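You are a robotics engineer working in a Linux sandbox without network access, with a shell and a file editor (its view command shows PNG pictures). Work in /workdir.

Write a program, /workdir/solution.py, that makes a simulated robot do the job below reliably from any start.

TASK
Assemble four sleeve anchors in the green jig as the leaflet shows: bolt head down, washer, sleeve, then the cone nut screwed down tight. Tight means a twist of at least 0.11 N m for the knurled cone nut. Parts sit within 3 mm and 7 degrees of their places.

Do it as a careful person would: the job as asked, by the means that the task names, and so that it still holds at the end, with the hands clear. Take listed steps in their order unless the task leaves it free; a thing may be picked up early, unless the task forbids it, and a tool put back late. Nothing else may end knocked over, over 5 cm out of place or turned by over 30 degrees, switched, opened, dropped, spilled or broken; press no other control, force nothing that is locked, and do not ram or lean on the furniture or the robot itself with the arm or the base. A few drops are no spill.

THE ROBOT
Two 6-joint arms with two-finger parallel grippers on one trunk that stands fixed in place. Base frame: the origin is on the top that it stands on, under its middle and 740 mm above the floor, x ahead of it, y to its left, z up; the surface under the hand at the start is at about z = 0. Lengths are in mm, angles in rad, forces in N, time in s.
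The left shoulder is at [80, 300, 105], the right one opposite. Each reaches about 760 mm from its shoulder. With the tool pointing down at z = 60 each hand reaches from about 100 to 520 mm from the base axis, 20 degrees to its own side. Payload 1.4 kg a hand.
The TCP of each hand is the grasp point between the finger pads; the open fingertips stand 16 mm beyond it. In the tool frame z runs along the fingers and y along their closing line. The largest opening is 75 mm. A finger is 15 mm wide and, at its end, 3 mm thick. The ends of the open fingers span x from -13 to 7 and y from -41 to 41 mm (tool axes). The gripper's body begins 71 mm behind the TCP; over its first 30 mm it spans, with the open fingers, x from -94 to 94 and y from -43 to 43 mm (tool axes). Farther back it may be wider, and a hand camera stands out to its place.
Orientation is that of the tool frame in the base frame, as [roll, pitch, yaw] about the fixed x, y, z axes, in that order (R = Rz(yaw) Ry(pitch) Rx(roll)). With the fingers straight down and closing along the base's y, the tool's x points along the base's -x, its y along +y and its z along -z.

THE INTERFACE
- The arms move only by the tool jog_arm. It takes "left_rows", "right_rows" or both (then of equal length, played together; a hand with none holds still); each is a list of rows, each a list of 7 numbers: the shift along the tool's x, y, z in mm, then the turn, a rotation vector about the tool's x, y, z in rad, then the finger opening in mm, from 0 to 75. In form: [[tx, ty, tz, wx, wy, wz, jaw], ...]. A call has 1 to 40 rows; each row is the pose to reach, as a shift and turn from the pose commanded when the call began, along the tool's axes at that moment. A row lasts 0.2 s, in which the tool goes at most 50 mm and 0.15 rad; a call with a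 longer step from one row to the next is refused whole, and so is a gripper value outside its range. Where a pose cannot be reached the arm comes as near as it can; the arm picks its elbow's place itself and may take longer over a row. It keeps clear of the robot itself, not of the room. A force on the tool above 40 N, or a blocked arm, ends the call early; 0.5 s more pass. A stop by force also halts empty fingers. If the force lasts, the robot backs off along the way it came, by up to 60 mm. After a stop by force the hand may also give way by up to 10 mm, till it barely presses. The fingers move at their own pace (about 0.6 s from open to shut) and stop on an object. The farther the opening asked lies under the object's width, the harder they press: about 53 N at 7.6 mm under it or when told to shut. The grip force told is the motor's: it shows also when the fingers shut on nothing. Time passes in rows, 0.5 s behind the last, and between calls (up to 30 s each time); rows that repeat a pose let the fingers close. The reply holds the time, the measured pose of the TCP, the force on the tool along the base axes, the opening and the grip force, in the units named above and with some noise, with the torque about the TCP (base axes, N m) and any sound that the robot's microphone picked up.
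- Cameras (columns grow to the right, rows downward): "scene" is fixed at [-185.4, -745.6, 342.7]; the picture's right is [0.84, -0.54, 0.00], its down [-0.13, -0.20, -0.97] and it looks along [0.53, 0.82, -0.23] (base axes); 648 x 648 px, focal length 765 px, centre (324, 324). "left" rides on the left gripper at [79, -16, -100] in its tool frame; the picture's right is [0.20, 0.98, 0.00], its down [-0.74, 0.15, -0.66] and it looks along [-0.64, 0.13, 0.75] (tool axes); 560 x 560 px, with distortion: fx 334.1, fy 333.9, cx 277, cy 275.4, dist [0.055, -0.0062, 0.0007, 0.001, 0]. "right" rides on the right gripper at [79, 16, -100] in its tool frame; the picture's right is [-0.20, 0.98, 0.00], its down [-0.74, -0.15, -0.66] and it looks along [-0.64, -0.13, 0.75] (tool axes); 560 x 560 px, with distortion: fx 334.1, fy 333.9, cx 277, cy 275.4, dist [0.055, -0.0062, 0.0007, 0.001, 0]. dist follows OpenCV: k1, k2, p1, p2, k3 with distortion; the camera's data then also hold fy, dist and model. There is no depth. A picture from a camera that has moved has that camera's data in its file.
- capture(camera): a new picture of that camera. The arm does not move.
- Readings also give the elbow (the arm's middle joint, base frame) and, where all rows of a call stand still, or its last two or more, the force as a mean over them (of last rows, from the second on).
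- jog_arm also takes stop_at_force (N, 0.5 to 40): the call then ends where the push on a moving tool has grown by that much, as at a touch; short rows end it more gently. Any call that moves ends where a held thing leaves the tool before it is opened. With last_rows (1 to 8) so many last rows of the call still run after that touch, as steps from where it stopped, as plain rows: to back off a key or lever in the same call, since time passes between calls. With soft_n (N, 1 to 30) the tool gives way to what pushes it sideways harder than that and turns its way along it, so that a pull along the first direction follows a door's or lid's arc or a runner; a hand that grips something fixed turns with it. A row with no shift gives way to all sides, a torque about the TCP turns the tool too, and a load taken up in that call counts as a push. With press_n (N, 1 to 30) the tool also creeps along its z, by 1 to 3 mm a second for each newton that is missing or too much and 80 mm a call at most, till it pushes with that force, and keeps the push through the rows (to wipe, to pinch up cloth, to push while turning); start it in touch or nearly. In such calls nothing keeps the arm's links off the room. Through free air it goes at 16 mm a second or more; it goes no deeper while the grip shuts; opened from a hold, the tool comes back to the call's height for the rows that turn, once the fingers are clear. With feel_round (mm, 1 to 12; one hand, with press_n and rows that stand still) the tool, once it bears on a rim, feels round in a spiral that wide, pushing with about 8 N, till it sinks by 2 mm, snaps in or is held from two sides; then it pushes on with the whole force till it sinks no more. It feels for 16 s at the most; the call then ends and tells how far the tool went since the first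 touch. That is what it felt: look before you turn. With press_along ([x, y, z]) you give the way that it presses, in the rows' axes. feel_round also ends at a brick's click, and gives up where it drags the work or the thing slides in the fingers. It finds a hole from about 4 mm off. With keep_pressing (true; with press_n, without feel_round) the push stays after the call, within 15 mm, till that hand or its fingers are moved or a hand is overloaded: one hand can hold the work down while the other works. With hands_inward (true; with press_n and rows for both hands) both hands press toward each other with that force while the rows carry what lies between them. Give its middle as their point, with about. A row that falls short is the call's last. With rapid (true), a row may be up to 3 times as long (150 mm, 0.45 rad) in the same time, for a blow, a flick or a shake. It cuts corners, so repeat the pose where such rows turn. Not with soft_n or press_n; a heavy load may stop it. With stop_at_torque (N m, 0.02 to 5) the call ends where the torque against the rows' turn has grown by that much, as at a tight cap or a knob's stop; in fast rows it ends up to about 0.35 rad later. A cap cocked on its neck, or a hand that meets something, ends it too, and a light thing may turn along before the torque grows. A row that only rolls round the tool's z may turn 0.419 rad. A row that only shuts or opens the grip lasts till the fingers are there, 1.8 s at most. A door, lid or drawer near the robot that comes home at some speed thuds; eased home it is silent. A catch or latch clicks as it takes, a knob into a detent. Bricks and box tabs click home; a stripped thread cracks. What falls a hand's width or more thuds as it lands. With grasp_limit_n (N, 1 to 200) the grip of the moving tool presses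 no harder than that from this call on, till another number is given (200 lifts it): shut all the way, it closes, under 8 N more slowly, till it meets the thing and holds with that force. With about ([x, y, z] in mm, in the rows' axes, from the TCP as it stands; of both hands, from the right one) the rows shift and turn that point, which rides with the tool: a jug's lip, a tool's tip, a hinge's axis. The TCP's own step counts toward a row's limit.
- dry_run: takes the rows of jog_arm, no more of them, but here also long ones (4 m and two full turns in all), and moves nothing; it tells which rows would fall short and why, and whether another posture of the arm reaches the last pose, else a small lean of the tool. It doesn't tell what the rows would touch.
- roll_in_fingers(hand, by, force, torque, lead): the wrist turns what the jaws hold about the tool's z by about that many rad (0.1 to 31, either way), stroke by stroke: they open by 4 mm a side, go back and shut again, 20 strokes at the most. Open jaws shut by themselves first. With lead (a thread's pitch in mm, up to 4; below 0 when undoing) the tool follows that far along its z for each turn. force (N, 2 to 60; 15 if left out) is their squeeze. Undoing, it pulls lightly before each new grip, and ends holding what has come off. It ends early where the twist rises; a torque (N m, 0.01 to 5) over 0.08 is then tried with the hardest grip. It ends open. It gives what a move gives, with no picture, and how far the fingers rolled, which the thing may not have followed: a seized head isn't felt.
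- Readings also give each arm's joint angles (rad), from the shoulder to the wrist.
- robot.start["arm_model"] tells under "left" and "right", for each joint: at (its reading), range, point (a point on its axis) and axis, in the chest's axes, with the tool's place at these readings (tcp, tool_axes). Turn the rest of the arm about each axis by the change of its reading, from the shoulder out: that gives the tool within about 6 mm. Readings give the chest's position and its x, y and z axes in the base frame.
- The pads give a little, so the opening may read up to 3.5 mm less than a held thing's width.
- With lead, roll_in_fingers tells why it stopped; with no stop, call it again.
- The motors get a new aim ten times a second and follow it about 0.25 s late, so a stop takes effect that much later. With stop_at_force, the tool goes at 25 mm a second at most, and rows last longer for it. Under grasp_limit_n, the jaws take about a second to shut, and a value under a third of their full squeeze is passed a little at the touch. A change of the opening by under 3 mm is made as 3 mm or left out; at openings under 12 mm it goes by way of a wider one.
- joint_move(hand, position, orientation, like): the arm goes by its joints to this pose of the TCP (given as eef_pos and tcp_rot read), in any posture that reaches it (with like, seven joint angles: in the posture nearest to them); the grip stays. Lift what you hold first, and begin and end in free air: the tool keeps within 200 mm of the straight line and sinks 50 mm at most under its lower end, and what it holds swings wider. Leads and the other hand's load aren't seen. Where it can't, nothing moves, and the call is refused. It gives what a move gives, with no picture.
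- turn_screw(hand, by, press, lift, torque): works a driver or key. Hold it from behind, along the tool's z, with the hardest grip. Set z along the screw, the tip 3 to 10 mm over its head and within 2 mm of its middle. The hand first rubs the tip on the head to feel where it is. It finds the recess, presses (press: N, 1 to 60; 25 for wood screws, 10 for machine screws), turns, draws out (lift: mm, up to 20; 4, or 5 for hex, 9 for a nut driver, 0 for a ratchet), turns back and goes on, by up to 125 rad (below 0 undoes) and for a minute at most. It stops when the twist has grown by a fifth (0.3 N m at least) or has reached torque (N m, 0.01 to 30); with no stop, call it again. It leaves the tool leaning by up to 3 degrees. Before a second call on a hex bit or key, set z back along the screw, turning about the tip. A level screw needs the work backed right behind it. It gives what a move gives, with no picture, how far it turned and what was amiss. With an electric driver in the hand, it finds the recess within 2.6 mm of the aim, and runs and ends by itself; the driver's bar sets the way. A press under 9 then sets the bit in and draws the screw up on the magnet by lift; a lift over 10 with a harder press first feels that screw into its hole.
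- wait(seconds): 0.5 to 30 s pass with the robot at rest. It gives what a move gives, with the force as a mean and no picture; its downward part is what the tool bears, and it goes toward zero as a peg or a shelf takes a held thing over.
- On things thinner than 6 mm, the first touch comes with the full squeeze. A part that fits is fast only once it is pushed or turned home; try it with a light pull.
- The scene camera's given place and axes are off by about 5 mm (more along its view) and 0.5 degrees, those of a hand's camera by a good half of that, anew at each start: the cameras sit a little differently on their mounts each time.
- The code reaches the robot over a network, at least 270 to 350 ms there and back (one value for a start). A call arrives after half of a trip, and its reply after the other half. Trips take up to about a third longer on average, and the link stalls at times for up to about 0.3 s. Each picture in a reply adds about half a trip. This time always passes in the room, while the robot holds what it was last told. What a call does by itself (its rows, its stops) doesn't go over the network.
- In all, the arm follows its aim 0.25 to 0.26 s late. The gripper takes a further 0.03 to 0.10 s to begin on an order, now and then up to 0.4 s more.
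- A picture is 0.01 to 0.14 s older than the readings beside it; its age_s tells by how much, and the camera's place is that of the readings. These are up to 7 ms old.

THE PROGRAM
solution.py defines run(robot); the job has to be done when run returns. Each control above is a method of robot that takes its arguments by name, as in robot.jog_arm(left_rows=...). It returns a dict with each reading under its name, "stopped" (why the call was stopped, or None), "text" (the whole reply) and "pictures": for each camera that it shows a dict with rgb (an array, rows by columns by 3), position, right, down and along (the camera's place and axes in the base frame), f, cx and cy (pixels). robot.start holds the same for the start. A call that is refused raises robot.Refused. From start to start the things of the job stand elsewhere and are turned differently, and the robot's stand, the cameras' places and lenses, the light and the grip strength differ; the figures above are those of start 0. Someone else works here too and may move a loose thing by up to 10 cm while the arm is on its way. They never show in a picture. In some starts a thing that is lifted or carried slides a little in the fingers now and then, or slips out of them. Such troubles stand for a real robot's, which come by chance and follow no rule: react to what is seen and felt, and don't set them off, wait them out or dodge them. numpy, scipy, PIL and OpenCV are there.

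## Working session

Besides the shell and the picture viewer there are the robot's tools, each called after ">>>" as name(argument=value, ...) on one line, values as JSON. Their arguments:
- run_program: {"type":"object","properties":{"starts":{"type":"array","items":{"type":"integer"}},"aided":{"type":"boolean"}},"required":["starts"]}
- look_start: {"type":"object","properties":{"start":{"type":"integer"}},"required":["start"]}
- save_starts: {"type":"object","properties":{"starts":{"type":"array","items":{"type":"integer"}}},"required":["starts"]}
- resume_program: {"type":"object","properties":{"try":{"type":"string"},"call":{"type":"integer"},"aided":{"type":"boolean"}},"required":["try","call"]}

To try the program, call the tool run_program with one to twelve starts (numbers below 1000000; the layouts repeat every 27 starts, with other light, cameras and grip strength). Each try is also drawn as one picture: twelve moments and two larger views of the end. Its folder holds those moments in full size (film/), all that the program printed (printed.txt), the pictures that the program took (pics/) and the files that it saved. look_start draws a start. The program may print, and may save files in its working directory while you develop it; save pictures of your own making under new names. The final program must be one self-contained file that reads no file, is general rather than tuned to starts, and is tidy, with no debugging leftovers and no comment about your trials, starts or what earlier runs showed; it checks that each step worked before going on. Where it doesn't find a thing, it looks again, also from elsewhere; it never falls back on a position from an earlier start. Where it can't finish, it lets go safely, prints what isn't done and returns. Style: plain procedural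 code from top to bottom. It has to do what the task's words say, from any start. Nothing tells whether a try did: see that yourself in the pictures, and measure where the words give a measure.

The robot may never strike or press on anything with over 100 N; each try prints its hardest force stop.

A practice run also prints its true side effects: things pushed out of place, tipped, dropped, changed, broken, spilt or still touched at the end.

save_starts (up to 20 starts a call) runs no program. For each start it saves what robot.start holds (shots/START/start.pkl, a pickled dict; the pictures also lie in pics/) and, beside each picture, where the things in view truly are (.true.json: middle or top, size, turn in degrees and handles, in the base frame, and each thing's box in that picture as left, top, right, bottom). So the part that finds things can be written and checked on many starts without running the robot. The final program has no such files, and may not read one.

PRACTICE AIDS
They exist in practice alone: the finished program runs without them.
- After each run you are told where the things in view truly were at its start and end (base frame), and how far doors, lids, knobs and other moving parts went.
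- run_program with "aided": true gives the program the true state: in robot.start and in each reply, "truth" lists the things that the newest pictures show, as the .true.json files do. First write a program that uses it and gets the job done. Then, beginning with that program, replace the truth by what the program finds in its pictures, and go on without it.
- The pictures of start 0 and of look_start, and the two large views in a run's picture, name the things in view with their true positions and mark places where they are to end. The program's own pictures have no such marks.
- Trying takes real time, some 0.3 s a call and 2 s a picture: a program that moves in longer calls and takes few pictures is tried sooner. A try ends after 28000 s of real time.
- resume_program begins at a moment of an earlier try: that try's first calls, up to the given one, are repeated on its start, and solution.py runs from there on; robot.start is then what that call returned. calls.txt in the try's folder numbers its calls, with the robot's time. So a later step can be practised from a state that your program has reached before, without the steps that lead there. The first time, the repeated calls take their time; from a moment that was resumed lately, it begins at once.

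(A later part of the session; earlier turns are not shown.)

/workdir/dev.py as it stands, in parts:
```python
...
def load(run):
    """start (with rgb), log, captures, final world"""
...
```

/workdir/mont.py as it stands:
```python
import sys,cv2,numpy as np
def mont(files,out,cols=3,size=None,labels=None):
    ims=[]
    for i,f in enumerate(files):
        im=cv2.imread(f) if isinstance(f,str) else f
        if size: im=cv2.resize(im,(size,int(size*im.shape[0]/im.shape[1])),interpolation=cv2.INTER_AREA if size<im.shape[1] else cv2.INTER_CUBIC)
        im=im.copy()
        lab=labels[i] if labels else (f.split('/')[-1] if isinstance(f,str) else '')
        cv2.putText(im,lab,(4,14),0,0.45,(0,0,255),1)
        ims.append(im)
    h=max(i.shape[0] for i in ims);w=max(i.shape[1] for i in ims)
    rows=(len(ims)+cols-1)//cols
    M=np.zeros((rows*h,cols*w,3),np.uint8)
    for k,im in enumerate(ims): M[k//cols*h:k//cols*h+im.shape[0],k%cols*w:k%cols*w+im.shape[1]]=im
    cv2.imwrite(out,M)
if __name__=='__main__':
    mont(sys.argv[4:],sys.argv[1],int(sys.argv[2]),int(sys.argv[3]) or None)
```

```bash
cd /workdir; cat src/p2_vision.py
```

```text
# ---------------------------------------------------------------- shapes
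# A shape has straight edges, rings and round walls that show in pictures, and convex solids that hide them.

def solid(corners):
    corners = np.array(corners, float)
    middle = corners.mean(0)
    return dict(planes=np.unique(np.round(ConvexHull(corners).equations, 5), axis=0), corners=corners,
                middle=middle, radius=np.linalg.norm(corners - middle, axis=1).max())


def polygon(radius, z, sides, x=0.0, y=0.0, phase=0.0):
    angle = phase + np.arange(sides) * 2 * np.pi / sides
    return np.c_[x + radius * np.cos(angle), y + radius * np.sin(angle), np.full(sides, z)]


def hexagon(across, z, x=0.0):
    return polygon(across / np.sqrt(3), z, 6, x, phase=30 * DEG)


def rectangle(length, width, z, y=0.0):
    return np.array([[1, 1, 0], [-1, 1, 0], [-1, -1, 0], [1, -1, 0]]) * [length / 2, width / 2, 0] + [0, y, z]


def edge(a, b, step):
    """Points along a straight edge, each with its direction."""
    a, b = np.array(a, float), np.array(b, float)
    count = max(int(np.linalg.norm(b - a) / step), 1)
    share = np.linspace(0, 1, count + 2)[1:-1, None]
    return np.c_[a + share * (b - a), np.tile(unit(b - a), (count, 1))]


def loop(corners, step):
    return np.vstack([edge(a, b, step) for a, b in zip(corners, np.roll(corners, -1, 0))])


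def ring(radius, z, count, x=0.0, y=0.0):
    return np.c_[polygon(radius, z, count, x, y), polygon(1, 0, count, phase=np.pi / 2)]


def turned(profile, x=0.0, y=0.0):
    return solid(np.vstack([polygon(radius, z, 16, x, y) for radius, z in profile]))


def slab(length, width, low, high, y=0.0, step=5.0):
    under, over = rectangle(length, width, low, y), rectangle(length, width, high, y)
    return [loop(under, step), loop(over, step)], solid(np.vstack([under, over]))


def shape(edges, solids, walls=(), dark=False):
    return dict(edges=np.vstack(edges), solids=solids, walls=walls, dark=dark)


LEAN = 20 * DEG
SOCKETS = (-75.0, -25.0, 25.0, 75.0)
PEGS = (-85.5, -28.5, 28.5, 85.5)
DIM = dict(jl=209.05, jw=68.9, j0=2.95, j1=19.75, floor=20.55, rim=28.0,
           rl=230., rw=120., r0=2.6, r1=11.7, bl=220.4, bw=39.9, b0=12., b1=28., by=32., hole=12.,
           sl=229.3, sw=118.7, s0=1.7, s1=12., pr=4.9, pt=3.9, p1=30.5, p2=17.7, py=31.8,
           head=8., af=19., shank=6., neck=79., tip=4.6, top=80.4,
           wr=14.82, wb=6.53, w0=0.4, w1=4., sr=8.85, sb=6.53, sl0=0., sl1=57.9, se=8.8,
           n0=7.43, n1=9.17, nk=8., nb=6.13, nz0=0., nz1=20.1, nb0=6.5)


def make_shapes(d):
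    edges, plate = slab(d["jl"], d["jw"], d["j0"], d["j1"])
    solids = [plate]
    for x in SOCKETS:
        loops = [hexagon(32.2, d["rim"], x), hexagon(32.2, d["floor"], x),
                 hexagon(22.45, d["rim"], x), hexagon(19.7, d["floor"], x)]
        edges += [loop(corners, 3.2) for corners in loops]
        solids += [solid(np.vstack([corners[[k - 1, k]] for corners in loops])) for k in range(6)]
    jig = shape(edges, solids, dark=True)

    edges, plate = slab(d["rl"], d["rw"], d["r0"], d["r1"])
    more, bar = slab(d["bl"], d["bw"], d["b0"], d["b1"], d["by"])
    rack = shape(edges + more + [ring(d["hole"], d["b1"], 20, x, 32) for x in PEGS], [plate, bar], dark=True)

    edges, plate = slab(d["sl"], d["sw"], d["s0"], d["s1"])
    pegs = [(x, y, top) for x in PEGS for y, top in ((d["py"], d["p1"]), (-d["py"], d["p2"]))]
    board = shape(edges + [ring(d["pt"], top, 10, x, y) for x, y, top in pegs],
                  [plate] + [turned([(d["pr"], 12), (d["pr"], top - 1), (d["pt"], top)], x, y) for x, y, top in pegs],
                  [(x, y, d["pr"], 13, d["pr"], top - 1, 3) for x, y, top in pegs], dark=True)

    under, over = hexagon(d["af"], 0), hexagon(d["af"], d["head"])
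    bolt = shape([loop(under, 2.1), loop(over, 2.1), ring(d["tip"], d["top"], 20)]
                 + [edge(a, b, 2.5) for a, b in zip(under, over)],
                 [solid(np.vstack([under, over])), turned([(d["shank"], 8), (d["shank"], d["neck"]), (d["tip"], d["top"])])],
                 [(0, 0, d["shank"], 12, d["shank"], 77, 22)])
    washer = shape([ring(d["wr"], d["w0"], 36), ring(d["wr"], d["w1"], 36), ring(d["wb"], 4, 18), ring(d["wb"], 0, 18)],
                   [turned([(d["wr"], 0), (d["wr"], 4)])])
    sleeve = shape([ring(radius, z, 24) for radius in (d["se"], d["sb"]) for z in (d["sl0"], d["sl1"])],
                   [turned([(d["sr"] - 0.2, d["sl0"]), (d["sr"] - 0.2, d["sl1"])])], [(0, 0, d["sr"], 2, d["sr"], 56, 20)])
    nut = shape([ring(d["n0"], d["nz0"], 24), ring(d["nb0"], d["nz0"], 18), ring(d["n1"], d["nz1"], 26), ring(d["nb"], d["nz1"], 20)],
                [turned([(d["n0"], d["nz0"]), (d["n1"], d["nk"]), (d["n1"], d["nz1"])])],
                [(0, 0, d["n0"], d["nz0"], d["n1"], d["nk"], 6), (0, 0, d["n1"], d["nk"], d["n1"], d["nz1"], 8)])
    return dict(jig=jig, rack=rack, board=board, bolt=bolt, washer=washer, sleeve=sleeve, nut=nut)


SHAPES = make_shapes(DIM)

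# Cuts through a finger: z, then x of its back and its front, then y of its inner and its outer face.
FINGER = np.array([[15.3, -6.5, 6.3, 0, 3], [-12, -30, 6, 1, 7.6], [-40, -55, 7, 2, 19.2], [-66, -92, 8, 2, 31]])
FINGER_EDGES = np.vstack([edge([5.67, 3.15, 13.63], [5.86, 7.55, -11.89], 2), edge([5.86, 7.55, -11.89], [6.08, 19.1, -40], 2.2),
                          edge([-6.79, -0.33, 14.42], [-55.11, 2.5, -40], 4.5), edge([6.51, 0.51, 16.43], [-6.79, -0.33, 14.42], 4),
                          edge([5.67, 3.15, 13.63], [6.51, 0.51, 16.43], 3)])


def gripper_solids(opening, grow):
    solids = [solid(grid([-95, 22], [-75, 75], [-100, -64]))]
    for sign in (1, -1):
        cuts = [grid([back - grow, front + grow], sign * (opening / 2 + np.array([inner - grow, outer + grow])),
                     [z + grow * (z > 0)]) for z, back, front, inner, outer in FINGER]
        solids += [solid(np.vstack(cuts[:2])), solid(np.vstack(cuts[1:]))]
    return solids


def fixture_pose(name):
    return flat_pose(*world["state"][SLOT[name]])


def hidden(points, eye, solids):
    """Which points the solids hide from the eye."""
    length = np.linalg.norm(eye - points, axis=1)
    way, out = unit(eye - points), np.zeros(len(points), bool)
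    for body in solids:
        near = np.flatnonzero(np.linalg.norm(np.cross(body["middle"] - points, way), axis=1) < body["radius"])
        if len(near):
            planes = body["planes"]
            rate = way[near] @ planes[:, :3].T
            rate = np.where(np.abs(rate) < 1e-9, 1e-9, rate)
            cut = -(points[near] @ planes[:, :3].T + planes[:, 3] + 0.05) / rate
            enter = np.maximum(np.where(rate < 0, cut, -1e9).max(1), 0.6)
            out[near] |= enter < np.minimum(np.where(rate > 0, cut, 1e9).min(1), length[near])
    return out


def contour(form, eye):
    """The edges of a shape, and the outlines of its round walls as seen from the eye."""
    edges = [form["edges"]]
    for x, y, r0, z0, r1, z1, count in form["walls"]:
        slope, away = (r1 - r0) / (z1 - z0), np.hypot(eye[0] - x, eye[1] - y)
        share = (r0 + slope * (eye[2] - z0)) / max(away, 1e-6)
        if abs(share) < 0.95:
            for sign in (1, -1):
                angle = np.arctan2(eye[1] - y, eye[0] - x) + sign * np.arccos(share)
                out = np.array([np.cos(angle), np.sin(angle), 0])
                a, b = out * r0 + [x, y, z0], out * r1 + [x, y, z1]
                edges.append(edge(a, b, np.linalg.norm(b - a) / (count + 0.5)))
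    return np.vstack(edges)


# ---------------------------------------------------------------- pictures

def project(view, points):
    """Pixels of points that are given in the camera's frame."""
    depth = np.maximum(points[..., 2], 1.0)
    x, y = np.clip(points[..., 0] / depth, -1.6, 1.6), np.clip(points[..., 1] / depth, -1.6, 1.6)
    k1, k2, p1, p2, k3 = view["dist"]
    r = x * x + y * y
    scale = 1 + r * (k1 + r * (k2 + r * k3))
    return np.stack([view["f"] * (x * scale + 2 * p1 * x * y + p2 * (r + 2 * x * x)) + view["cx"],
                     view["fy"] * (y * scale + p1 * (r + 2 * y * y) + 2 * p2 * x * y) + view["cy"]], -1)


def in_picture(view, points, pixels, border=4):
    size = np.array(view["rgb"].shape[1::-1])
    return (points[..., 2] > 20) & (pixels > border).all(-1) & (pixels < size - 1 - border).all(-1)


def sample(image, pixels):
    flat = pixels.reshape(-1, 2).astype(np.float32)
    padded = np.vstack([flat, np.zeros((-len(flat) % 1024 or 1024 * (len(flat) == 0), 2), np.float32)])
    values = cv2.remap(image, padded.reshape(-1, 1024, 2), None, cv2.INTER_LINEAR, borderMode=cv2.BORDER_REPLICATE)
    return values.reshape((-1,) + image.shape[2:])[:len(flat)].reshape(pixels.shape[:-1] + image.shape[2:])


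def make_view(hand, picture):
    """A picture, with the arm's state and with what is needed to measure in it."""
    rgb = np.asarray(picture["rgb"])
    view = dict(hand=hand, rgb=rgb, f=picture["f"], fy=picture.get("fy", picture["f"]), cx=picture["cx"], cy=picture["cy"],
                dist=picture.get("dist", np.zeros(5)), q=arms[hand]["q"], opening=arms[hand]["opening"],
                held=arms[hand]["held"], tone=cv2.GaussianBlur(np.sqrt(rgb.astype(np.float32) + 8) * 16, (0, 0), 0.6))
    view["gripper"] = gripper_solids(view["opening"], 0.9)
    view["mount"] = camera_mount(hand, arm_error(hand))
    view["pose"] = true_pose(hand) @ view["mount"]
    return view


def visible_edges(view, form, T, screens):
    """The edges of a shape at T (in the camera's frame) that show: points, pixels and normals.

    screens lists (solids, pose in the camera's frame) of all else that may be in the way.
    """
    eye = inv(T)[:3, 3]
    edges = contour(form, eye)
    points = apply(T, edges[:, :3])
    pixels = project(view, points)
    along = project(view, points + 0.5 * edges[:, 3:] @ T[:3, :3].T) - pixels
    keep = in_picture(view, points, pixels) & (np.linalg.norm(along, axis=1) > 0.12)
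    for solids, pose in [(form["solids"], T)] + screens:
        if keep.any():
            back = inv(pose)
            keep[keep] = ~hidden(apply(back, points[keep]), back[:3, 3], solids)
    return edges[keep, :3], pixels[keep], unit(along[keep])[:, ::-1] * [1, -1]


def nearest_edges(image, pixels, normals, reach, rising=False):
    """How far along each normal the picture has an edge (with rising: from dark to light), and how strong it is."""
    steps = np.arange(-reach - 1.5, reach + 1.51, 0.5)
    line = pixels[:, None] + steps[None, :, None] * normals[:, None]
    profile = sum(sample(image, line + k * (normals[:, ::-1] * [1, -1])[:, None]) for k in (-1, 0, 1)) / 3
    slope = profile[:, 3:] - profile[:, :-3]
    slope = (slope[:, 1:] + slope[:, :-1]) / 2
    slope, steps = np.linalg.norm(np.maximum(slope, 0) if rising else slope, axis=2), steps[2:-2]
    peak = (slope[:, 1:-1] >= slope[:, :-2]) & (slope[:, 1:-1] > slope[:, 2:])
    best = np.argmax(peak * slope[:, 1:-1] ** (0.5 if reach <= 3.5 else 1) * np.exp(-(steps[1:-1] / reach) ** 2), 1) + 1
    row = np.arange(len(pixels))
    a, b, c = slope[row, best - 1], slope[row, best], slope[row, best + 1]
    found = peak[row, best - 1]
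    return np.where(found, steps[best] + 0.25 * (a - c) / np.minimum(a - 2 * b + c, -1e-6), reach), b * found


def rays(view, pixels):
    """The directions of pixels in the camera's frame."""
    K = np.array([[view["f"], 0, view["cx"]], [0, view["fy"], view["cy"]], [0, 0, 1]])
    flat = cv2.undistortPoints(np.array(pixels, float).reshape(-1, 1, 2), K, np.array(view["dist"], float))[:, 0]
    return unit(np.c_[flat, np.ones(len(flat))])


def covers(view, solids, T, pixels):
    """Which pixels the solids at T (in the camera's frame) cover."""
    return hidden(local_points(T, rays(view, pixels) * 2000), inv(T)[:3, 3], solids)


def match_edges(view, form, T, screens, reach):
    """Pair a shape's edges with the picture's. From afar only its outline is paired, which can't be mistaken."""
    points, pixels, normals = visible_edges(view, form, T, screens)
    if reach > 3.5 and len(points):
        behind, ahead = (covers(view, form["solids"], T, pixels + side * normals) for side in (-1.5, 1.5))
        points, pixels, normals = (a[~(behind & ahead)] for a in (points, pixels, normals * (1 - 2 * ahead[:, None])))
    offset, strength = nearest_edges(view["tone"], pixels, normals, reach, reach > 3.5 and form["dark"])
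    weight = np.clip(strength / 12, 0, 1) ** 2
    return dict(points=points, seen=pixels + offset[:, None] * normals, normals=normals, weight=weight,
                good=np.clip(strength / 9, 0, 1) * np.exp(-0.5 * (offset / 0.8) ** 2))


def edge_equations(view, match, pose_of, guess, reach):
    """Normal equations for the unknowns behind pose_of, which gives a shape's pose in the camera's frame."""
    poses = pose_of(guess + np.vstack([0 * guess, np.eye(len(guess)) * 1e-4]))
    miss = ((match["seen"] - project(view, apply(poses, match["points"]))) * match["normals"]).sum(-1)
    rate = (miss[0] - miss[1:]) / 1e-4
    weight = match["weight"] / (1 + (miss[0] / max(reach / 4, 0.45)) ** 2) ** (1 if reach > 2 else 2) / max(reach / 2, 1)
    return rate * weight @ rate.T, rate @ (weight * miss[0])


def solve_edges(terms, spread, reaches, guess=None):
    """Fit unknowns with the prior covariance spread to edges. Each term is (view, shape, pose_of, screens).

    Gives the unknowns, their covariance and the last matches.
    """
    prior = np.linalg.inv(spread)
    guess = np.zeros(len(spread)) if guess is None else guess
    for reach in reaches:
        matches = [match_edges(view, form, pose_of(guess), screens, reach) for view, form, pose_of, screens in terms]
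        for _ in range(2):
            H, b = prior.copy(), -prior @ guess
            for (view, _, pose_of, _), match in zip(terms, matches):
                if len(match["points"]):
                    more, pull = edge_equations(view, match, pose_of, guess, reach)
                    H, b = H + more, b + pull
            guess = guess + np.linalg.solve(H, b)
    return guess, np.linalg.inv(H), matches


def quality(matches):
    good = np.concatenate([match["good"] for match in matches])
    return good.sum() / (len(good) + 6)


def outline_scores(view, form, poses, typical, screens):
    """How well the picture's edges follow a shape at each of many poses near the typical one."""
    if "slopes" not in view:
        soft = cv2.GaussianBlur(view["tone"], (0, 0), 1.2)
        view["slopes"] = [cv2.Sobel(soft, -1, *way) / 8 for way in ((1, 0), (0, 1))]
    points, _, normals = visible_edges(view, form, typical, screens)
    pixels = project(view, apply(poses, points))
    across = sum(sample(slope, pixels) * normal[:, None] for slope, normal in zip(view["slopes"], normals.T))
    return np.sqrt(np.linalg.norm(across, axis=-1)).sum(-1) / (len(points) + 6)


def best_fit(terms, spread, reaches, guess=None, rounds=3):
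    """As solve_edges, but a fit that is only fair is tried again from the likeliest poses around it."""
    prior = np.linalg.inv(spread)

    def merit(fit):
        return sum(match["good"].sum() for match in fit[2]) - 0.3 * fit[0] @ prior @ fit[0]

    best = solve_edges(terms, spread, reaches, guess)
    for _ in range(rounds):
        if not 0.36 < quality(best[2]) < 0.8:
            break
        count = sum(len(match["good"]) for match in best[2])
        scatter = np.linalg.inv((np.linalg.inv(best[1]) - prior) * len(spread) ** 0.5 / count / 4 + prior)
        starts = best[0] + world["random"].normal(size=(400, len(spread))) @ np.linalg.cholesky((scatter + scatter.T) / 2).T
        scores = sum(outline_scores(view, form, pose_of(starts), pose_of(best[0]), screens) for view, form, pose_of, screens in terms)
        fit = max((solve_edges(terms, spread, (3.4, 2.4, 1.6, 1.6), start) for start in starts[np.argsort(-scores)[:2]]), key=merit)
        if merit(fit) < merit(best) + 0.02 * count and quality(best[2]) > 0.66:
            break
        best = max(best, fit, key=merit)
    return best


def screens_for(view, camera, skip=None):
    """The gripper, the parts and the fixtures, but for skip, as they stand in the camera's frame."""
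    tool = inv(view["mount"])
    screens = [(view["gripper"], tool)]
    if view["held"] is not None and view["held"] is not skip:
        screens.append((SHAPES[view["held"]["kind"]]["solids"], tool @ view["held"]["grip"]))
    if camera is not None:
        screens += [(SHAPES[part["kind"]]["solids"], inv(camera) @ part["pose"]) for part in world["parts"]
                    if part is not skip and part["pose"] is not None]
        screens += [(SHAPES[name]["solids"], inv(camera) @ fixture_pose(name)) for name in FIXTURES
                    if name in world["found"] and name != skip]
    return screens
```

```bash
cd /workdir; cat src/p2b_locate.py src/p2c_parts.py; cat dev.py
```

```text
# ---------------------------------------------------------------- calibration from pictures

JITTER = np.diag(np.r_[np.full(3, 0.3), np.full(3, 0.13 * DEG), np.full(9, 1e-4)] ** 2)
PLATES = {"jig": (210, 70, 14), "rack": (230, 120, 9), "board": (230, 120, 9)}


def absorb(rate, prior, step, posterior):
    """Kalman update from a fit whose unknowns depend on the calibration by rate. Parts follow their fixtures."""
    gain = world["spread"] @ rate.T @ np.linalg.inv(prior)
    before = {name: fixture_pose(name) for name in world["found"]}
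    world["state"] = world["state"] + gain @ step
    for part in world["parts"]:
        if part["pose"] is not None:
            nearest = min(before, key=lambda name: np.linalg.norm(before[name][:2, 3] - part["pose"][:2, 3]))
            nearest = nearest if part["socket"] is None else "jig"
            part["pose"] = fixture_pose(nearest) @ inv(before[nearest]) @ part["pose"]
    spread = world["spread"] - gain @ (prior - posterior) @ gain.T
    world["spread"] = (spread + spread.T) / 2


def calibrate_mount(view):
    """Find how the camera sits on the gripper, from the outlines of the open fingers."""
    hand, edges = view["hand"], []
    for sign in (1, -1):
        finger = (FINGER_EDGES + [0, view["opening"] / 2, 0, 0, 0, 0]) * [1, sign, 1, 1, sign, 1]
        inner_face_shows = view["opening"] / 2 - sign * CAMERA_MOUNT[hand][1, 3] > 20
        edges.append(finger[(FINGER_EDGES[:, 0] > 5) | inner_face_shows])
    form, slots = shape(edges, []), SLOT[hand][MOUNT]
    mount = camera_mount(hand, arm_error(hand))

    def pose_of(step):
        return inv(mount @ nudged(np.eye(4), step, np.zeros(3)))

    shifts = np.pad(grid(*[np.arange(-8, 8.1)] * 3), ((0, 0), (0, 3)))
    shifts = shifts[(np.abs(shifts[:, :3]) <= 3.5 * np.sqrt(np.diag(world["spread"]))[slots[:3]]).all(1)]
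    guess = shifts[outline_scores(view, form, pose_of(shifts), pose_of(np.zeros(6)), []).argmax()]
    rate = np.eye(len(world["state"]))[slots]
    prior = rate @ world["spread"] @ rate.T + np.diag(np.r_[np.full(3, 0.15), np.full(3, 1e-4)] ** 2)
    step, posterior, matches = solve_edges([(view, form, pose_of, [])], prior, (3, 2, 1.6, 1.6), guess)
    if quality(matches) > 0.35:
        absorb(rate, prior, step, posterior)
    return quality(matches) > 0.35


def modelled_camera(view, state):
    error = state[..., SLOT[view["hand"]]]
    return modelled_pose(view["hand"], view["q"], error) @ camera_mount(view["hand"], error)


def camera_prior(view):
    """The camera's pose by the calibration, and how its errors and the fixtures' depend on that."""
    count = len(world["state"])
    camera = modelled_camera(view, world["state"])
    rate = np.vstack([gap(camera, modelled_camera(view, world["state"] + np.eye(count) * 1e-5)).T / 1e-5, np.eye(count)[48:]])
    return camera, rate, rate @ world["spread"] @ rate.T + JITTER


def fixture_term(view, name, camera, centre=0.0):
    """The unknowns are the errors of the camera's pose and of the fixtures' places, counted from centre."""
    place, slots = world["state"][SLOT[name]], SLOT[name] - 42

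    def pose_of(step):
        step = step + centre
        return inv(nudged(camera, step, camera[:3, 3])) @ flat_pose(*np.moveaxis(place + step[..., slots], -1, 0))

    return view, SHAPES[name], pose_of, screens_for(view, camera, name)


def reaches_from(pixels):
    widest = np.clip(pixels, 2.6, 20)
    return [*np.geomspace(widest, 1.6, int(np.log(widest / 1.6) / 0.45) + 2), 1.6]


def doubt_in_pixels(term, prior):
    """How many points of a term's edges show, and how far they may lie from where they are expected."""
    view, form, pose_of, screens = term
    points = visible_edges(view, form, pose_of(np.zeros(len(prior))), screens)[0]
    if len(points) == 0:
        return 0, 0.0
    steps = np.vstack([np.zeros(len(prior)), np.linalg.cholesky(prior).T * 1e-3])
    pixels = project(view, apply(pose_of(steps), points[::5]))
    return len(points), np.median(np.sqrt(((pixels[1:] - pixels[0]) ** 2).sum((0, 2)))) * 1e3


def free_pixels(view):
    """Where the gripper and what it holds leave the picture free."""
    if "free" not in view:
        rows, columns = view["rgb"].shape[:2]
        pixels = grid(np.arange(2, columns, 4), np.arange(2, rows, 4))
        covered = np.any([covers(view, solids, pose, pixels) for solids, pose in screens_for(view, None)], 0)
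        covered = cv2.dilate(covered.reshape(columns // 4, -1).T.astype(np.float32), np.ones((3, 3)))
        view["free"] = 1 - cv2.resize(covered, (columns, rows))
    return view["free"]


def colour_maps(view):
    """Logarithms: brightness, how green (as against purple), and how blue (as against orange)."""
    if "colours" not in view:
        red, green, blue = np.moveaxis(np.log(cv2.GaussianBlur(view["rgb"].astype(np.float32), (0, 0), 1.0) + 6), 2, 0)
        view["colours"] = np.dstack([(red + green + blue) / 3, 2 * green - red - blue, blue - red])
    return view["colours"]


def seen_at(view, camera, points):
    """The colours that the picture has at points of the room, and which of these show."""
    local = local_points(camera, points)
    pixels = project(view, local)
    return sample(colour_maps(view), pixels), in_picture(view, local, pixels, 1) & (sample(free_pixels(view), pixels) > 0.9)


def plate_guesses(view, name, camera):
    """The likeliest places (x, y, yaw) of a fixture's plate, from its rim in a top view of the table."""
    length, width, height = PLATES[name]
    steps = np.arange(-420, 421, 3.0)
    points = np.c_[grid(steps, steps) + camera[:2, 3], np.full(len(steps) ** 2, height)]
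    colours, shows = seen_at(view, camera, points)
    shows &= np.linalg.norm(points[:, :2] - camera[:2, 3], axis=1) < 2 * camera[2, 3]
    if world["leaflet"] is not None:
        shows &= local_points(world["leaflet"], points)[:, 0] < 0
    unlike = (colours @ ([0.3, -1, -0.5] if name == "jig" else [1, 1.5, 0])).reshape(len(steps), -1).astype(np.float32)
    slopes = np.array([cv2.Sobel(unlike, -1, *way) / 8 for way in ((0, 1), (1, 0))])
    slopes *= cv2.erode(shows.reshape(unlike.shape).astype(np.float32), np.ones((3, 3))) / (np.hypot(*slopes) + 0.05)
    cells, guesses = grid(*[np.arange(-147, 148, 3.0)] * 2), []
    for yaw in np.arange(0, np.pi, 3 * DEG):
        axes = spin(Z, yaw)[:2, :2]
        outside = np.abs(cells @ axes) - [length / 2, width / 2]
        rim = np.exp(-0.5 * (outside / 3.5) ** 2) * (outside[:, ::-1] < 0) * np.sign(cells @ axes) * [1.4, 1]
        score = 0
        for axis, weights in zip(axes.T, rim.T):
            across = np.tensordot(axis, slopes, 1) ** 3 / ((slopes ** 2).sum(0) + 1e-6)
            score += cv2.filter2D(across.astype(np.float32), -1, weights.reshape(99, 99).astype(np.float32),
                                  borderType=cv2.BORDER_CONSTANT)
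        guesses.append((score.max() / np.abs(rim).sum(), *points[score.argmax(), :2], yaw))
    chosen = []
    for score, *place in sorted(guesses, reverse=True):
        apart = [np.hypot(*np.subtract(place, other)[:2]) > 25 or abs(wrap(place[2] - other[2], np.pi)) > 0.25 for other in chosen]
        if score > 0.1 and all(apart):
            chosen.append(np.array(place))
    return chosen[:3]


def search_fixture(view, names, camera, fit):
    """Look all over the picture for one of some fixtures that have the same plate, given the fit so far.

    Gives its name, the unknowns of its fit and whether enough of it shows to place it anew; or None.
    """
    best, found = 0.5, None
    for place in plate_guesses(view, names[0], nudged(camera, fit["step"], camera[:3, 3])):
        if best > 0.76 or any(np.linalg.norm(place[:2] - world["state"][SLOT[other]][:2]) < 80 for other in fit["names"]):
            continue
        for name, turn in [(name, turn) for name in names for turn in (0, np.pi)][:1 if "jig" in names else 4]:
            slots, loose, centre = SLOT[name] - 42, fit["posterior"].copy(), fit["step"].copy()
            loose[slots], loose[:, slots] = 0, 0
            loose[slots, slots] = np.array([60, 60, 0.5]) ** 2
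            centre[slots] = place + [0, 0, turn] - world["state"][SLOT[name]]
            centre[slots[2]] = wrap(centre[slots[2]], np.pi if name == "jig" else 2 * np.pi)
            step, _, (match,) = best_fit([fixture_term(view, name, camera, centre)], loose, reaches_from(20))
            rim = match["points"][match["good"] > 0.4, :2] / PLATES[name][:2] * 2
            ends, sides = ((rim > 0.97).sum(0) >= 4) * 1 + ((rim < -0.97).sum(0) >= 4)
            world.setdefault("dbg", []).append((name, round(quality([match]), 2), (ends, sides), 0))
            if quality([match]) > best:
                best = quality([match])
                found = name, centre + step, best > 0.72 and ends > 0 and ends + sides >= (4 if name == "board" else 2 + (best < 0.78))
    return found


def fit_fixtures(view, names, camera, prior, guess):
    """Fit the named fixtures together. Gives None unless the picture bears them all out."""
    step, posterior, matches = solve_edges([fixture_term(view, name, camera) for name in names], prior, (2.4, 1.6, 1.6), guess)
    qualities = [quality([match]) for match in matches]
    if min(qualities) > 0.45 and step @ np.linalg.solve(prior, step) < 60:
        return dict(names=names, step=step, posterior=posterior, qualities=qualities)
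    return None


def locate(view, search=False, learn=True):
    """Fit the camera and the fixtures to a picture; with learn, correct the calibration by it.

    With search, fixtures that are unknown or not where they were are looked for all over the picture.
    """
    hand = view["hand"]
    view["mount"] = camera_mount(hand, arm_error(hand))
    camera, rate, prior = camera_prior(view)
    fit, due = dict(names=[], step=np.zeros(len(prior)), posterior=prior, qualities=[]), []
    shown = {name: doubt_in_pixels(fixture_term(view, name, camera), prior) for name in sorted(world["found"])}
    for name in sorted(shown, key=lambda name: -shown[name][0] / (shown[name][1] + 2)):
        term = fixture_term(view, name, camera, fit["step"])
        count, doubt = doubt_in_pixels(term, fit["posterior"])
        if count >= (25 if fit["names"] else 50):
            due.append(name)
            step, _, matches = best_fit([term], fit["posterior"], reaches_from(2.5 * doubt))
            if quality(matches) > np.interp(doubt, [1.5, 4, 12], [0.45, 0.66, 0.76]):
                fit = fit_fixtures(view, fit["names"] + [name], camera, prior, fit["step"] + step) or fit
    for alike in (("jig",), ("rack", "board")) if search else ():
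        found = None if all(name in fit["names"] for name in alike) else search_fixture(view, alike, camera, fit)
        if found is None or found[0] in fit["names"]:
            continue
        (name, step, sure), slots = found, SLOT[found[0]] - 42
        tried = fit_fixtures(view, fit["names"] + [name], camera, prior, step) if name in world["found"] else None
        if tried is not None and tried["qualities"][-1] > 0.68:
            fit = tried
        elif sure:
            place_fixture(name, world["state"][SLOT[name]] + step[slots])
            camera, rate, prior = camera_prior(view)
            step[slots] = 0
            fit = fit_fixtures(view, fit["names"] + [name], camera, prior, step) or dict(names=[], step=0 * step, posterior=prior)
        else:
            world["hints"].append((world["state"][SLOT[name]] + step[slots])[:2])
    view.update(pose=nudged(camera, fit["step"], camera[:3, 3]), fixtures=fit["names"],
                missed=[name for name in due if name not in fit["names"]])
    if learn:
        absorb(rate, prior, fit["step"], fit["posterior"])
        view["mount"] = camera_mount(hand, arm_error(hand))
        arms[hand]["fix"] = inv(modelled_pose(hand, view["q"], arm_error(hand))) @ view["pose"] @ inv(view["mount"])
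    return fit


def place_fixture(name, place):
    slots = SLOT[name]
    world["state"][slots] = place
    world["spread"][slots], world["spread"][:, slots] = 0, 0
    world["spread"][slots, slots] = np.array([60, 60, 0.5]) ** 2
    world["found"].add(name)



def find_leaflet(views):
    """Find the leaflet's stand: paper on its face, and wood before it and beside it."""
    slope, across, up = spin(Y, LEAN), np.linspace(-195, 195, 27), np.linspace(5, 130, 9)
    paper = np.vstack([grid([0], across, [3, 9, 25, 60]), grid([0], [-204, -195, 195, 204], up)]) @ slope.T
    wood = np.vstack([grid([-3, -9, -20], across, [0]), grid([0], [-225, -216, 216, 225], up) @ slope.T])
    points, signs = np.vstack([paper, wood]), np.r_[np.ones(len(paper)), -np.ones(len(wood))]
    maps = [np.clip((colour_maps(view)[..., 2] + 0.24) / 0.08, -1, 1) * (view["rgb"].min(2) < 235) * free_pixels(view) for view in views]
    place, scatter = np.array([430.0, 0, 0]), np.array([70, 220, 0.25])
    for count in (6000, 2500, 1500, 800, 500, 300, 300):
        places = place + np.vstack([np.zeros(3), world["random"].normal(size=(count - 1, 3))]) * scatter
        scores, room = np.zeros(count), apply(flat_pose(*places.T), points)
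        for view, paperness in zip(views, maps):
            local = local_points(view["pose"], room)
            pixels = project(view, local)
            near = np.linalg.norm(local, axis=-1) < 2 * view["pose"][2, 3]
            scores += (sample(paperness.astype(np.float32), pixels) * in_picture(view, local, pixels) * near) @ signs
        place, scatter = places[scores.argmax()], scatter * [0.48, 0.42, 0.52]
    if scores.max() > 100:
        world["leaflet"] = flat_pose(*place)
    return scores.max()


# ---------------------------------------------------------------- parts in pictures

KINDS = ("bolt", "washer", "sleeve", "nut")
LENGTH = {"bolt": 80.4, "washer": 4.0, "sleeve": 58.0, "nut": 20.0}
RADIUS = {"bolt": 6.0, "washer": 14.9, "sleeve": 8.85, "nut": 9.17}
TOPS = {"jig": [(0, 105, 35, 20.0)], "rack": [(0, 115, 60, 12.0), (32, 110, 20, 28.0)], "board": [(0, 115, 60, 12.0)]}
LEAFLET = solid(np.vstack([grid([-5, 200], [-220, 220], [0]), grid([92], [-220, 220], [270])]))


def support(points):
    """The height of what lies under points: the table, or a fixture's top."""
    height = np.zeros(len(points))
    for name in world["found"]:
        local = local_points(fixture_pose(name), points)
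        for y, a, b, top in TOPS[name]:
            height[(np.abs(local[:, 0]) < a) & (np.abs(local[:, 1] - y) < b)] = top
    return height


def middle(kind, pose):
    return spot(pose, [0, 0, LENGTH[kind] / 2])


def upright(pose):
    return pose[2, 2] > 0.9


def turned_over(kind, pose):
    return pose @ frame(spin(X, np.pi), [0, 0, LENGTH[kind]])


def rest_poses(kind):
    """The ways that a part can rest on a top, each with its height there and a point that shows its colour."""
    yaws = np.arange(0, 60 if kind == "bolt" else 1, 15) * DEG
    poses = [(frame(spin(Z, yaw)), LENGTH[kind]) for yaw in yaws]
    if kind == "nut":
        poses.append((turned_over(kind, np.eye(4)), 0.0))
    if kind != "washer":
        droop, high = (2.8 * DEG, 9.9) if kind == "bolt" else (0.0, RADIUS[kind])
        lying = frame(spin(Y, np.pi / 2 + droop), [0, 0, high])
        yaws = np.arange(0, 180 if kind == "sleeve" else 360, {"bolt": 5, "sleeve": 7.5, "nut": 18}[kind]) * DEG
        poses += [(frame(spin(Z, yaw)) @ lying, LENGTH[kind] / 2) for yaw in yaws]
    return poses


def part_spread(kind, pose, shift, lean=0.4 * DEG):
    """How far a resting part may be from a pose: across, in height, and turned about its middle."""
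    yaw = 8 * DEG if kind == "bolt" or abs(pose[2, 2]) < 0.5 else 1e-3
    return np.diag(np.array([shift, shift, 0.6, lean, lean, yaw]) ** 2)


def part_term(view, kind, pose, skip=None):
    back, pivot = inv(view["pose"]), middle(kind, pose)
    return view, SHAPES[kind], lambda step: back @ nudged(pose, step, pivot), screens_for(view, view["pose"], skip)


def fit_part(views, kind, pose, shift, skip=None, lean=0.4 * DEG):
    """Fit a part near a pose to pictures. Gives its pose, the fit's quality and the share of it that shows."""
    terms = [part_term(view, kind, pose, skip) for view in views]
    counts = [len(visible_edges(view, form, pose_of(np.zeros(6)), screens)[0]) for view, form, pose_of, screens in terms]
    terms = [term for term, count in zip(terms, counts) if count >= 18]
    if not terms:
        return pose, 0.0, 0.0
    scale = max(view["f"] / np.linalg.norm(view["pose"][:3, 3] - pose[:3, 3]) for view, *_ in terms)
    step, _, matches = best_fit(terms, part_spread(kind, pose, shift, lean), reaches_from(2 * shift * scale), rounds=int(shift > 1))
    return nudged(pose, step, middle(kind, pose)), quality(matches), sum(counts) / FULL_COUNT[kind]


FULL_COUNT = {"bolt": 100, "washer": 80, "sleeve": 100, "nut": 80}


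def tint(view, kind):
    """How much each pixel looks like the metal of a kind of part."""
    if "tints" not in view:
        bright, green, blue = np.moveaxis(colour_maps(view), 2, 0)
        wood_bright, wood_blue = (cv2.medianBlur(np.uint8(np.clip(layer * 40 + shift, 0, 255)), 81) / 40 - shift / 40
                                  for layer, shift in ((bright, 0), (blue, 128)))
        stands_out = np.maximum(np.minimum(blue - wood_blue - 0.1, blue + 0.42) / 0.12,
                                np.minimum(np.abs(bright - wood_bright) - 0.25, blue + 0.2) / 0.1)
        steel, brass = np.minimum(stands_out, (0.22 - green) / 0.08), np.minimum((green - 0.2) / 0.12, (-0.5 - blue) / 0.2)
        view["tints"] = np.clip([steel, brass], 0, 1).astype(np.float32)
    return view["tints"][int(kind == "sleeve")]


def unexplained(view, kind):
    """The pixels (every second one) that have a kind's colour where nothing known stands."""
    rows, columns = view["rgb"].shape[:2]
    pixels = grid(np.arange(0, columns, 2), np.arange(0, rows, 2))
    pixels = pixels[(tint(view, kind) * free_pixels(view))[pixels[:, 1], pixels[:, 0]] > 0.6]
    mask, camera = np.zeros((rows // 2, columns // 2), np.uint8), view["pose"]
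    if len(pixels):
        way = rays(view, pixels) @ camera[:3, :3].T
        floor = camera[:3, 3] - way * (camera[2, 3] - 15) / np.minimum(way[:, 2:], -1e-3)
        keep = (way[:, 2] < -0.55) & (floor[:, 0] > 0) & (np.linalg.norm(floor[:, :2], axis=1) < 800)
        for arm in arms.values():
            keep &= np.linalg.norm(floor[:, :2] - arm["foot"][:2] + [20, 0], axis=1) > 75
        known = [(SHAPES[part["kind"]]["solids"], part["pose"]) for part in world["parts"] if part["pose"] is not None]
        known += [(SHAPES["jig"]["solids"][1:], fixture_pose("jig"))] * ("jig" in world["found"] and kind != "sleeve")
        known += [([LEAFLET], world["leaflet"])] * (world["leaflet"] is not None)
        for solids, pose in known:
            for offset in ((2, 2), (2, -2), (-2, 2), (-2, -2)):
                if keep.any():
                    keep[keep] = ~covers(view, solids, inv(camera) @ pose, pixels[keep] + offset)
        mask[pixels[keep, 1] // 2, pixels[keep, 0] // 2] = 1
    return mask


def part_guesses(view, kind, pixels):
    """The likeliest resting poses of a part that shows at some of the pixels."""
    camera, guesses = view["pose"], []
    way = rays(view, pixels) @ camera[:3, :3].T
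    for rest, along in rest_poses(kind):
        mark = spot(rest, [0, 0, along])
        for height in (0.0, 12.0, 20.0, 28.0):
            poses = shifted(rest, camera[:3, 3] - way * (camera[2, 3] - height - mark[2]) / way[:, 2:] - mark)
            poses = inv(camera) @ poses[support(middle(kind, poses)) == height]
            if len(poses):
                scores = outline_scores(view, SHAPES[kind], poses, poses[len(poses) // 2], [])
                guesses.append((scores.max(), camera @ poses[scores.argmax()]))
    guesses.sort(key=lambda guess: -guess[0])
    standing = [pose for _, pose in guesses if abs(pose[2, 2]) > 0.5][:3]
    lying = [pose for _, pose in guesses if abs(pose[2, 2]) < 0.5][:3]
    return standing + lying + [turned_over(kind, pose) for pose in lying[:1] if kind == "nut"]


def tint_share(views, kind, pose):
    """How much of a part at a pose has its colour."""
    points = apply(pose, np.vstack([polygon(0.8 * RADIUS[kind], share * LENGTH[kind], 8) for share in (0.1, 0.5, 0.75, 1)]))
    values = []
    for view in views:
        local = local_points(view["pose"], points)
        pixels = project(view, local)
        shows = in_picture(view, local, pixels) & (sample(free_pixels(view), pixels) > 0.9)
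        values += list(sample(tint(view, kind), pixels[shows]))
    return np.mean(values) if values else 0.0


def is_free(kind, pose):
    """Whether no known part stands in the room that a part at this pose needs."""
    def core(kind, pose):
        return apply(pose, np.outer(np.linspace(0.15, 0.85, 6), Z * LENGTH[kind]))

    return all(np.linalg.norm(core(kind, pose)[:, None] - core(part["kind"], part["pose"]), axis=2).min() > 11
               for part in world["parts"] if part["pose"] is not None)


def add_part(kind, pose):
    part = dict(kind=kind, pose=pose, socket=None)
    world["parts"].append(part)
    return part


def count_of(kind):
    return sum(part["kind"] == kind for part in world["parts"])


def rack_places(kind):
    y, z = {"bolt": (32.0, 12.0), "washer": (-32.0, 21.0)}[kind]
    return [fixture_pose("rack") @ frame(p=[x, y, z]) for x in PEGS]


def find_parts(views, kind):
    """Add the parts of a kind that the pictures show, till there are four."""
    for pose in rack_places(kind) if kind in ("bolt", "washer") and "rack" in world["found"] else []:
        if count_of(kind) < 4 and is_free(kind, pose):
            pose, good, shown = fit_part(views, kind, pose, 0.7)
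            world.setdefault("dbg", []).append((kind, "slot", round(good, 2), round(shown, 1)))
            if good > 0.45 and shown > 0.6:
                add_part(kind, pose)
    for view in views:
        for _ in range(2):
            if count_of(kind) == 4:
                return
            mask, before = unexplained(view, kind), count_of(kind)
            count, labels = cv2.connectedComponents(cv2.dilate(mask, cv2.getStructuringElement(cv2.MORPH_ELLIPSE, (7, 7))))
            sizes = np.bincount(labels[mask > 0], minlength=count)
            for label in [label for label in np.argsort(-sizes)[:7] if 10 < sizes[label] < 2500]:
                pixels = np.argwhere(labels == label)[:, ::-1] * 2.0
                fits = [fit_part([view], kind, pose, 1.0) for pose in part_guesses(view, kind, pixels)]
                fits = [fit_part(views, kind, pose, 1.0) for pose, good, shown in fits if good > 0.45 and is_free(kind, pose)]
                if fits and count_of(kind) < 4:
                    pose, good, shown = max(fits, key=lambda fit: fit[1] * min(fit[2], 1.2) ** 0.3)
                    share = tint_share(views, kind, pose)
                    world.setdefault("dbg", []).append((kind, round(good, 2), round(shown, 1), round(share, 2), pose[2, 2].round(), middle(kind, pose).round()))
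                    if good > 0.55 and shown > 0.8 and share > (0.5 if kind == "sleeve" else 0.2):
                        add_part(kind, pose)
            if count_of(kind) == before:
                break


def fit_grip(view, part, shift, pitch):
    """Fit a held part to a picture. Gives its pose in the tool's frame and the fit's quality."""
    grip, back, pivot = part["grip"], inv(view["mount"]), np.array([0, 0, 8.0])
    axes = np.eye(6)
    axes[3:, 3:] = np.c_[np.cross(Y, grip[:3, 2]), Y, grip[:3, 2]]
    sizes = np.array([shift, 0.35, shift, 0.6 * DEG, pitch, 6 * DEG if part["kind"] == "bolt" else 1e-3])
    term = view, SHAPES[part["kind"]], lambda step: back @ nudged(grip, step, pivot), screens_for(view, None, part)
    step, _, matches = best_fit([term], axes * sizes ** 2 @ axes.T, reaches_from(5 * shift))
    return nudged(grip, step, pivot), quality(matches)
import pickle,types,sys,time,glob,copy,os,json
for _f in ['p1_base','p2_vision','p2b_locate','p2c_parts','p3_motion','p4_plan','p5_handle','p6_task']:
    try: _s=open(f'/workdir/src/{_f}.py').read()
    except FileNotFoundError: continue
    exec(compile(_s,f'/workdir/src/{_f}.py','exec'))
from mont import mont
np.set_printoptions(precision=2,suppress=True,linewidth=190)
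def say(*a): pass
def rgb_of(run,i,cam): return cv2.imread(f'/workdir/runs/{run}/pics/{i:03d}_{cam}.png')[...,::-1].copy()
def load(run):
    """start (with rgb), log, captures, final world"""
    st,L,W=pickle.load(open(f'/workdir/runs/{run}/log.pkl','rb'))[:3];out=[]
    for c in st['pictures']:
        if os.path.exists(f'/workdir/runs/{run}/pics/000_{c}.png'): st['pictures'][c]['rgb']=rgb_of(run,0,c)
    prev=st;names=sorted(int(os.path.basename(f)[:3]) if os.path.basename(f)[3]=='_' else int(os.path.basename(f)[:4]) for f in glob.glob(f'/workdir/runs/{run}/pics/*.png'));names=[n for n in names if n>0]
    for i,e in enumerate(L):
        if e['name']=='capture':
            c=e['args']['camera'];out.append(dict(e['reply']['pictures'][c],hand=c,read=prev,truth=e['reply'].get('truth'),i=names[len(out)],call=i+1,snap=e['snap'],run=run))
        elif 'left_eef_pos' in e['reply']: prev=e['reply']
    return st,L,out,W
def pic(c): return dict(c,rgb=rgb_of(c['run'],c['i'],c['hand']))
def restore(c):
    w,a=copy.deepcopy(c['snap']);world.clear();world.update(w);arms.clear();arms.update(a);return make_view(c['hand'],pic(c))
def truths(st,caps):
    T={}
    for tr in [st.get('truth')]+[c['truth'] for c in caps]:
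        for t in tr or []: T.setdefault(t['name'],{})[tuple(t['centre'])]=t
    return T
def drawv(view,sets,zoom=2,box=None):
    im=cv2.resize(view['rgb'][...,::-1],None,fx=zoom,fy=zoom,interpolation=cv2.INTER_CUBIC)
    for uv,col in sets:
        for u in uv: cv2.circle(im,tuple(int(round(((x+.5)*zoom-.5)*8)) for x in u),6,col,-1,cv2.LINE_AA,3)
    if box is not None: im=im[max(box[1],0)*zoom:box[3]*zoom,max(box[0],0)*zoom:box[2]*zoom]
    return im
def overlay(view,zoom=2,box=(0,0,560,300)):
    sets=[];cam=view['pose']
    for n in world['found']: sets.append((visible_edges(view,SHAPES[n],inv(cam)@fixture_pose(n),screens_for(view,cam,n))[1],(0,0,255) if n in view.get('fixtures',[]) else (255,0,255)))
    for p in world['parts']:
        if p['pose'] is not None: sets.append((visible_edges(view,SHAPES[p['kind']],inv(cam)@p['pose'],screens_for(view,cam,p))[1],(255,0,0)))
    h=view['held']
    if h is not None: sets.append((visible_edges(view,SHAPES[h['kind']],inv(view['mount'])@h['grip'],screens_for(view,None,h))[1],(0,255,0)))
    return drawv(view,sets,zoom,box)
def tile(ims,cols,out):
    h=max(i.shape[0] for i in ims);w=max(i.shape[1] for i in ims);M=np.zeros((h*((len(ims)+cols-1)//cols),w*cols,3),np.uint8)
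    for k,i in enumerate(ims): M[k//cols*h:k//cols*h+i.shape[0],k%cols*w:k%cols*w+i.shape[1]]=i
    cv2.imwrite(out,M)
def label(im,s): cv2.putText(im,str(s),(4,16),0,.55,(0,0,255),1,cv2.LINE_AA);return im
def cached(run):
    st,L,caps,W=load(run);w,a,out=pickle.load(open(f'/workdir/v/cache_{run}.pkl','rb'));world.clear();world.update(w);arms.clear();arms.update(a);V=[]
    for c,o in zip(caps,out):
        note_reading(c['read']);v=make_view(c['hand'],pic(c));v.update(o,i=c['i']);V.append(v)
    return V,truths(st,caps)
```

```bash
cd /workdir; cat mk.sh; sed -n 140,150p runs/011_start4/calls.txt | cut -c1-200; python - <<'E'
import pickle,numpy as np
st,L,W=pickle.load(open('runs/011_start4/log.pkl','rb'))
print(W[1]['left']['range'], W[1]['left']['tool'])
print(L[145]['name'],L[145]['reply'].keys())
print(L[146]['reply']['text'])
E
```

```text
cd /workdir; cat src/p1_base.py src/p2_vision.py src/p2b_locate.py src/p2c_parts.py src/p3_motion.py src/p4_plan.py src/p5_handle.py "$@" src/zdev.py > solution.py; python -m py_compile solution.py
140 281.1 s jog_arm
141 281.4 s capture
142 284.8 s jog_arm
143 285.1 s capture
144 287.3 s jog_arm
145 288.9 s jog_arm
146 289.3 s capture
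147 291.8 s jog_arm
148 292.1 s capture
149 358.3 s roll_in_fingers
150 358.6 s capture
[[-2.58309  3.01942]
 [-1.53589  2.05949]
 [ 0.03491  3.05433]
 [-1.53589  1.53589]
 [ 0.03491  3.10669]
 [-2.05949  2.05949]] [ 44.05471161   0.         166.30561091]
capture dict_keys(['stopped', 'text', 'taken', 'truth', 'pictures'])
t: 291.8
left_eef_pos: [232.8, 133.1, 125.1]
left_tcp_rot: [-3.114, 0.049, 2.328]
left_contact_force: [0.7, -0.4, 2.4]
left_ft_torque: [0.01, -0.02, 0.0]
left_opening: 17.6
left_gripper_force: 26.8
left_joint angles: [0.757, 0.002, 0.0, 1.817, 1.276, 1.541, -0.056]
left_elbow: [75.0, 286.0, 369.1]
right_eef_pos: [228.5, -453.0, 346.9]
right_tcp_rot: [3.141, 0.754, 2.375]
right_contact_force: [0.5, -0.1, 0.1]
right_ft_torque: [0.0, 0.0, -0.03]
right_opening: 74.9
right_gripper_force: 0.1
right_joint angles: [-0.721, -0.319, 0.0, 1.237, 1.47, 1.602, 0.033]
right_elbow: [12.9, -257.9, 356.0]
left joints allow a turn about the tool's z of: [2.094, -2.269]
chest position: [0.1, 0.0, 105.1]
chest axes: [[1.0, 0.0, 0.0], [0.0, 1.0, 0.0], [0.0, 0.0, 1.0]]
```

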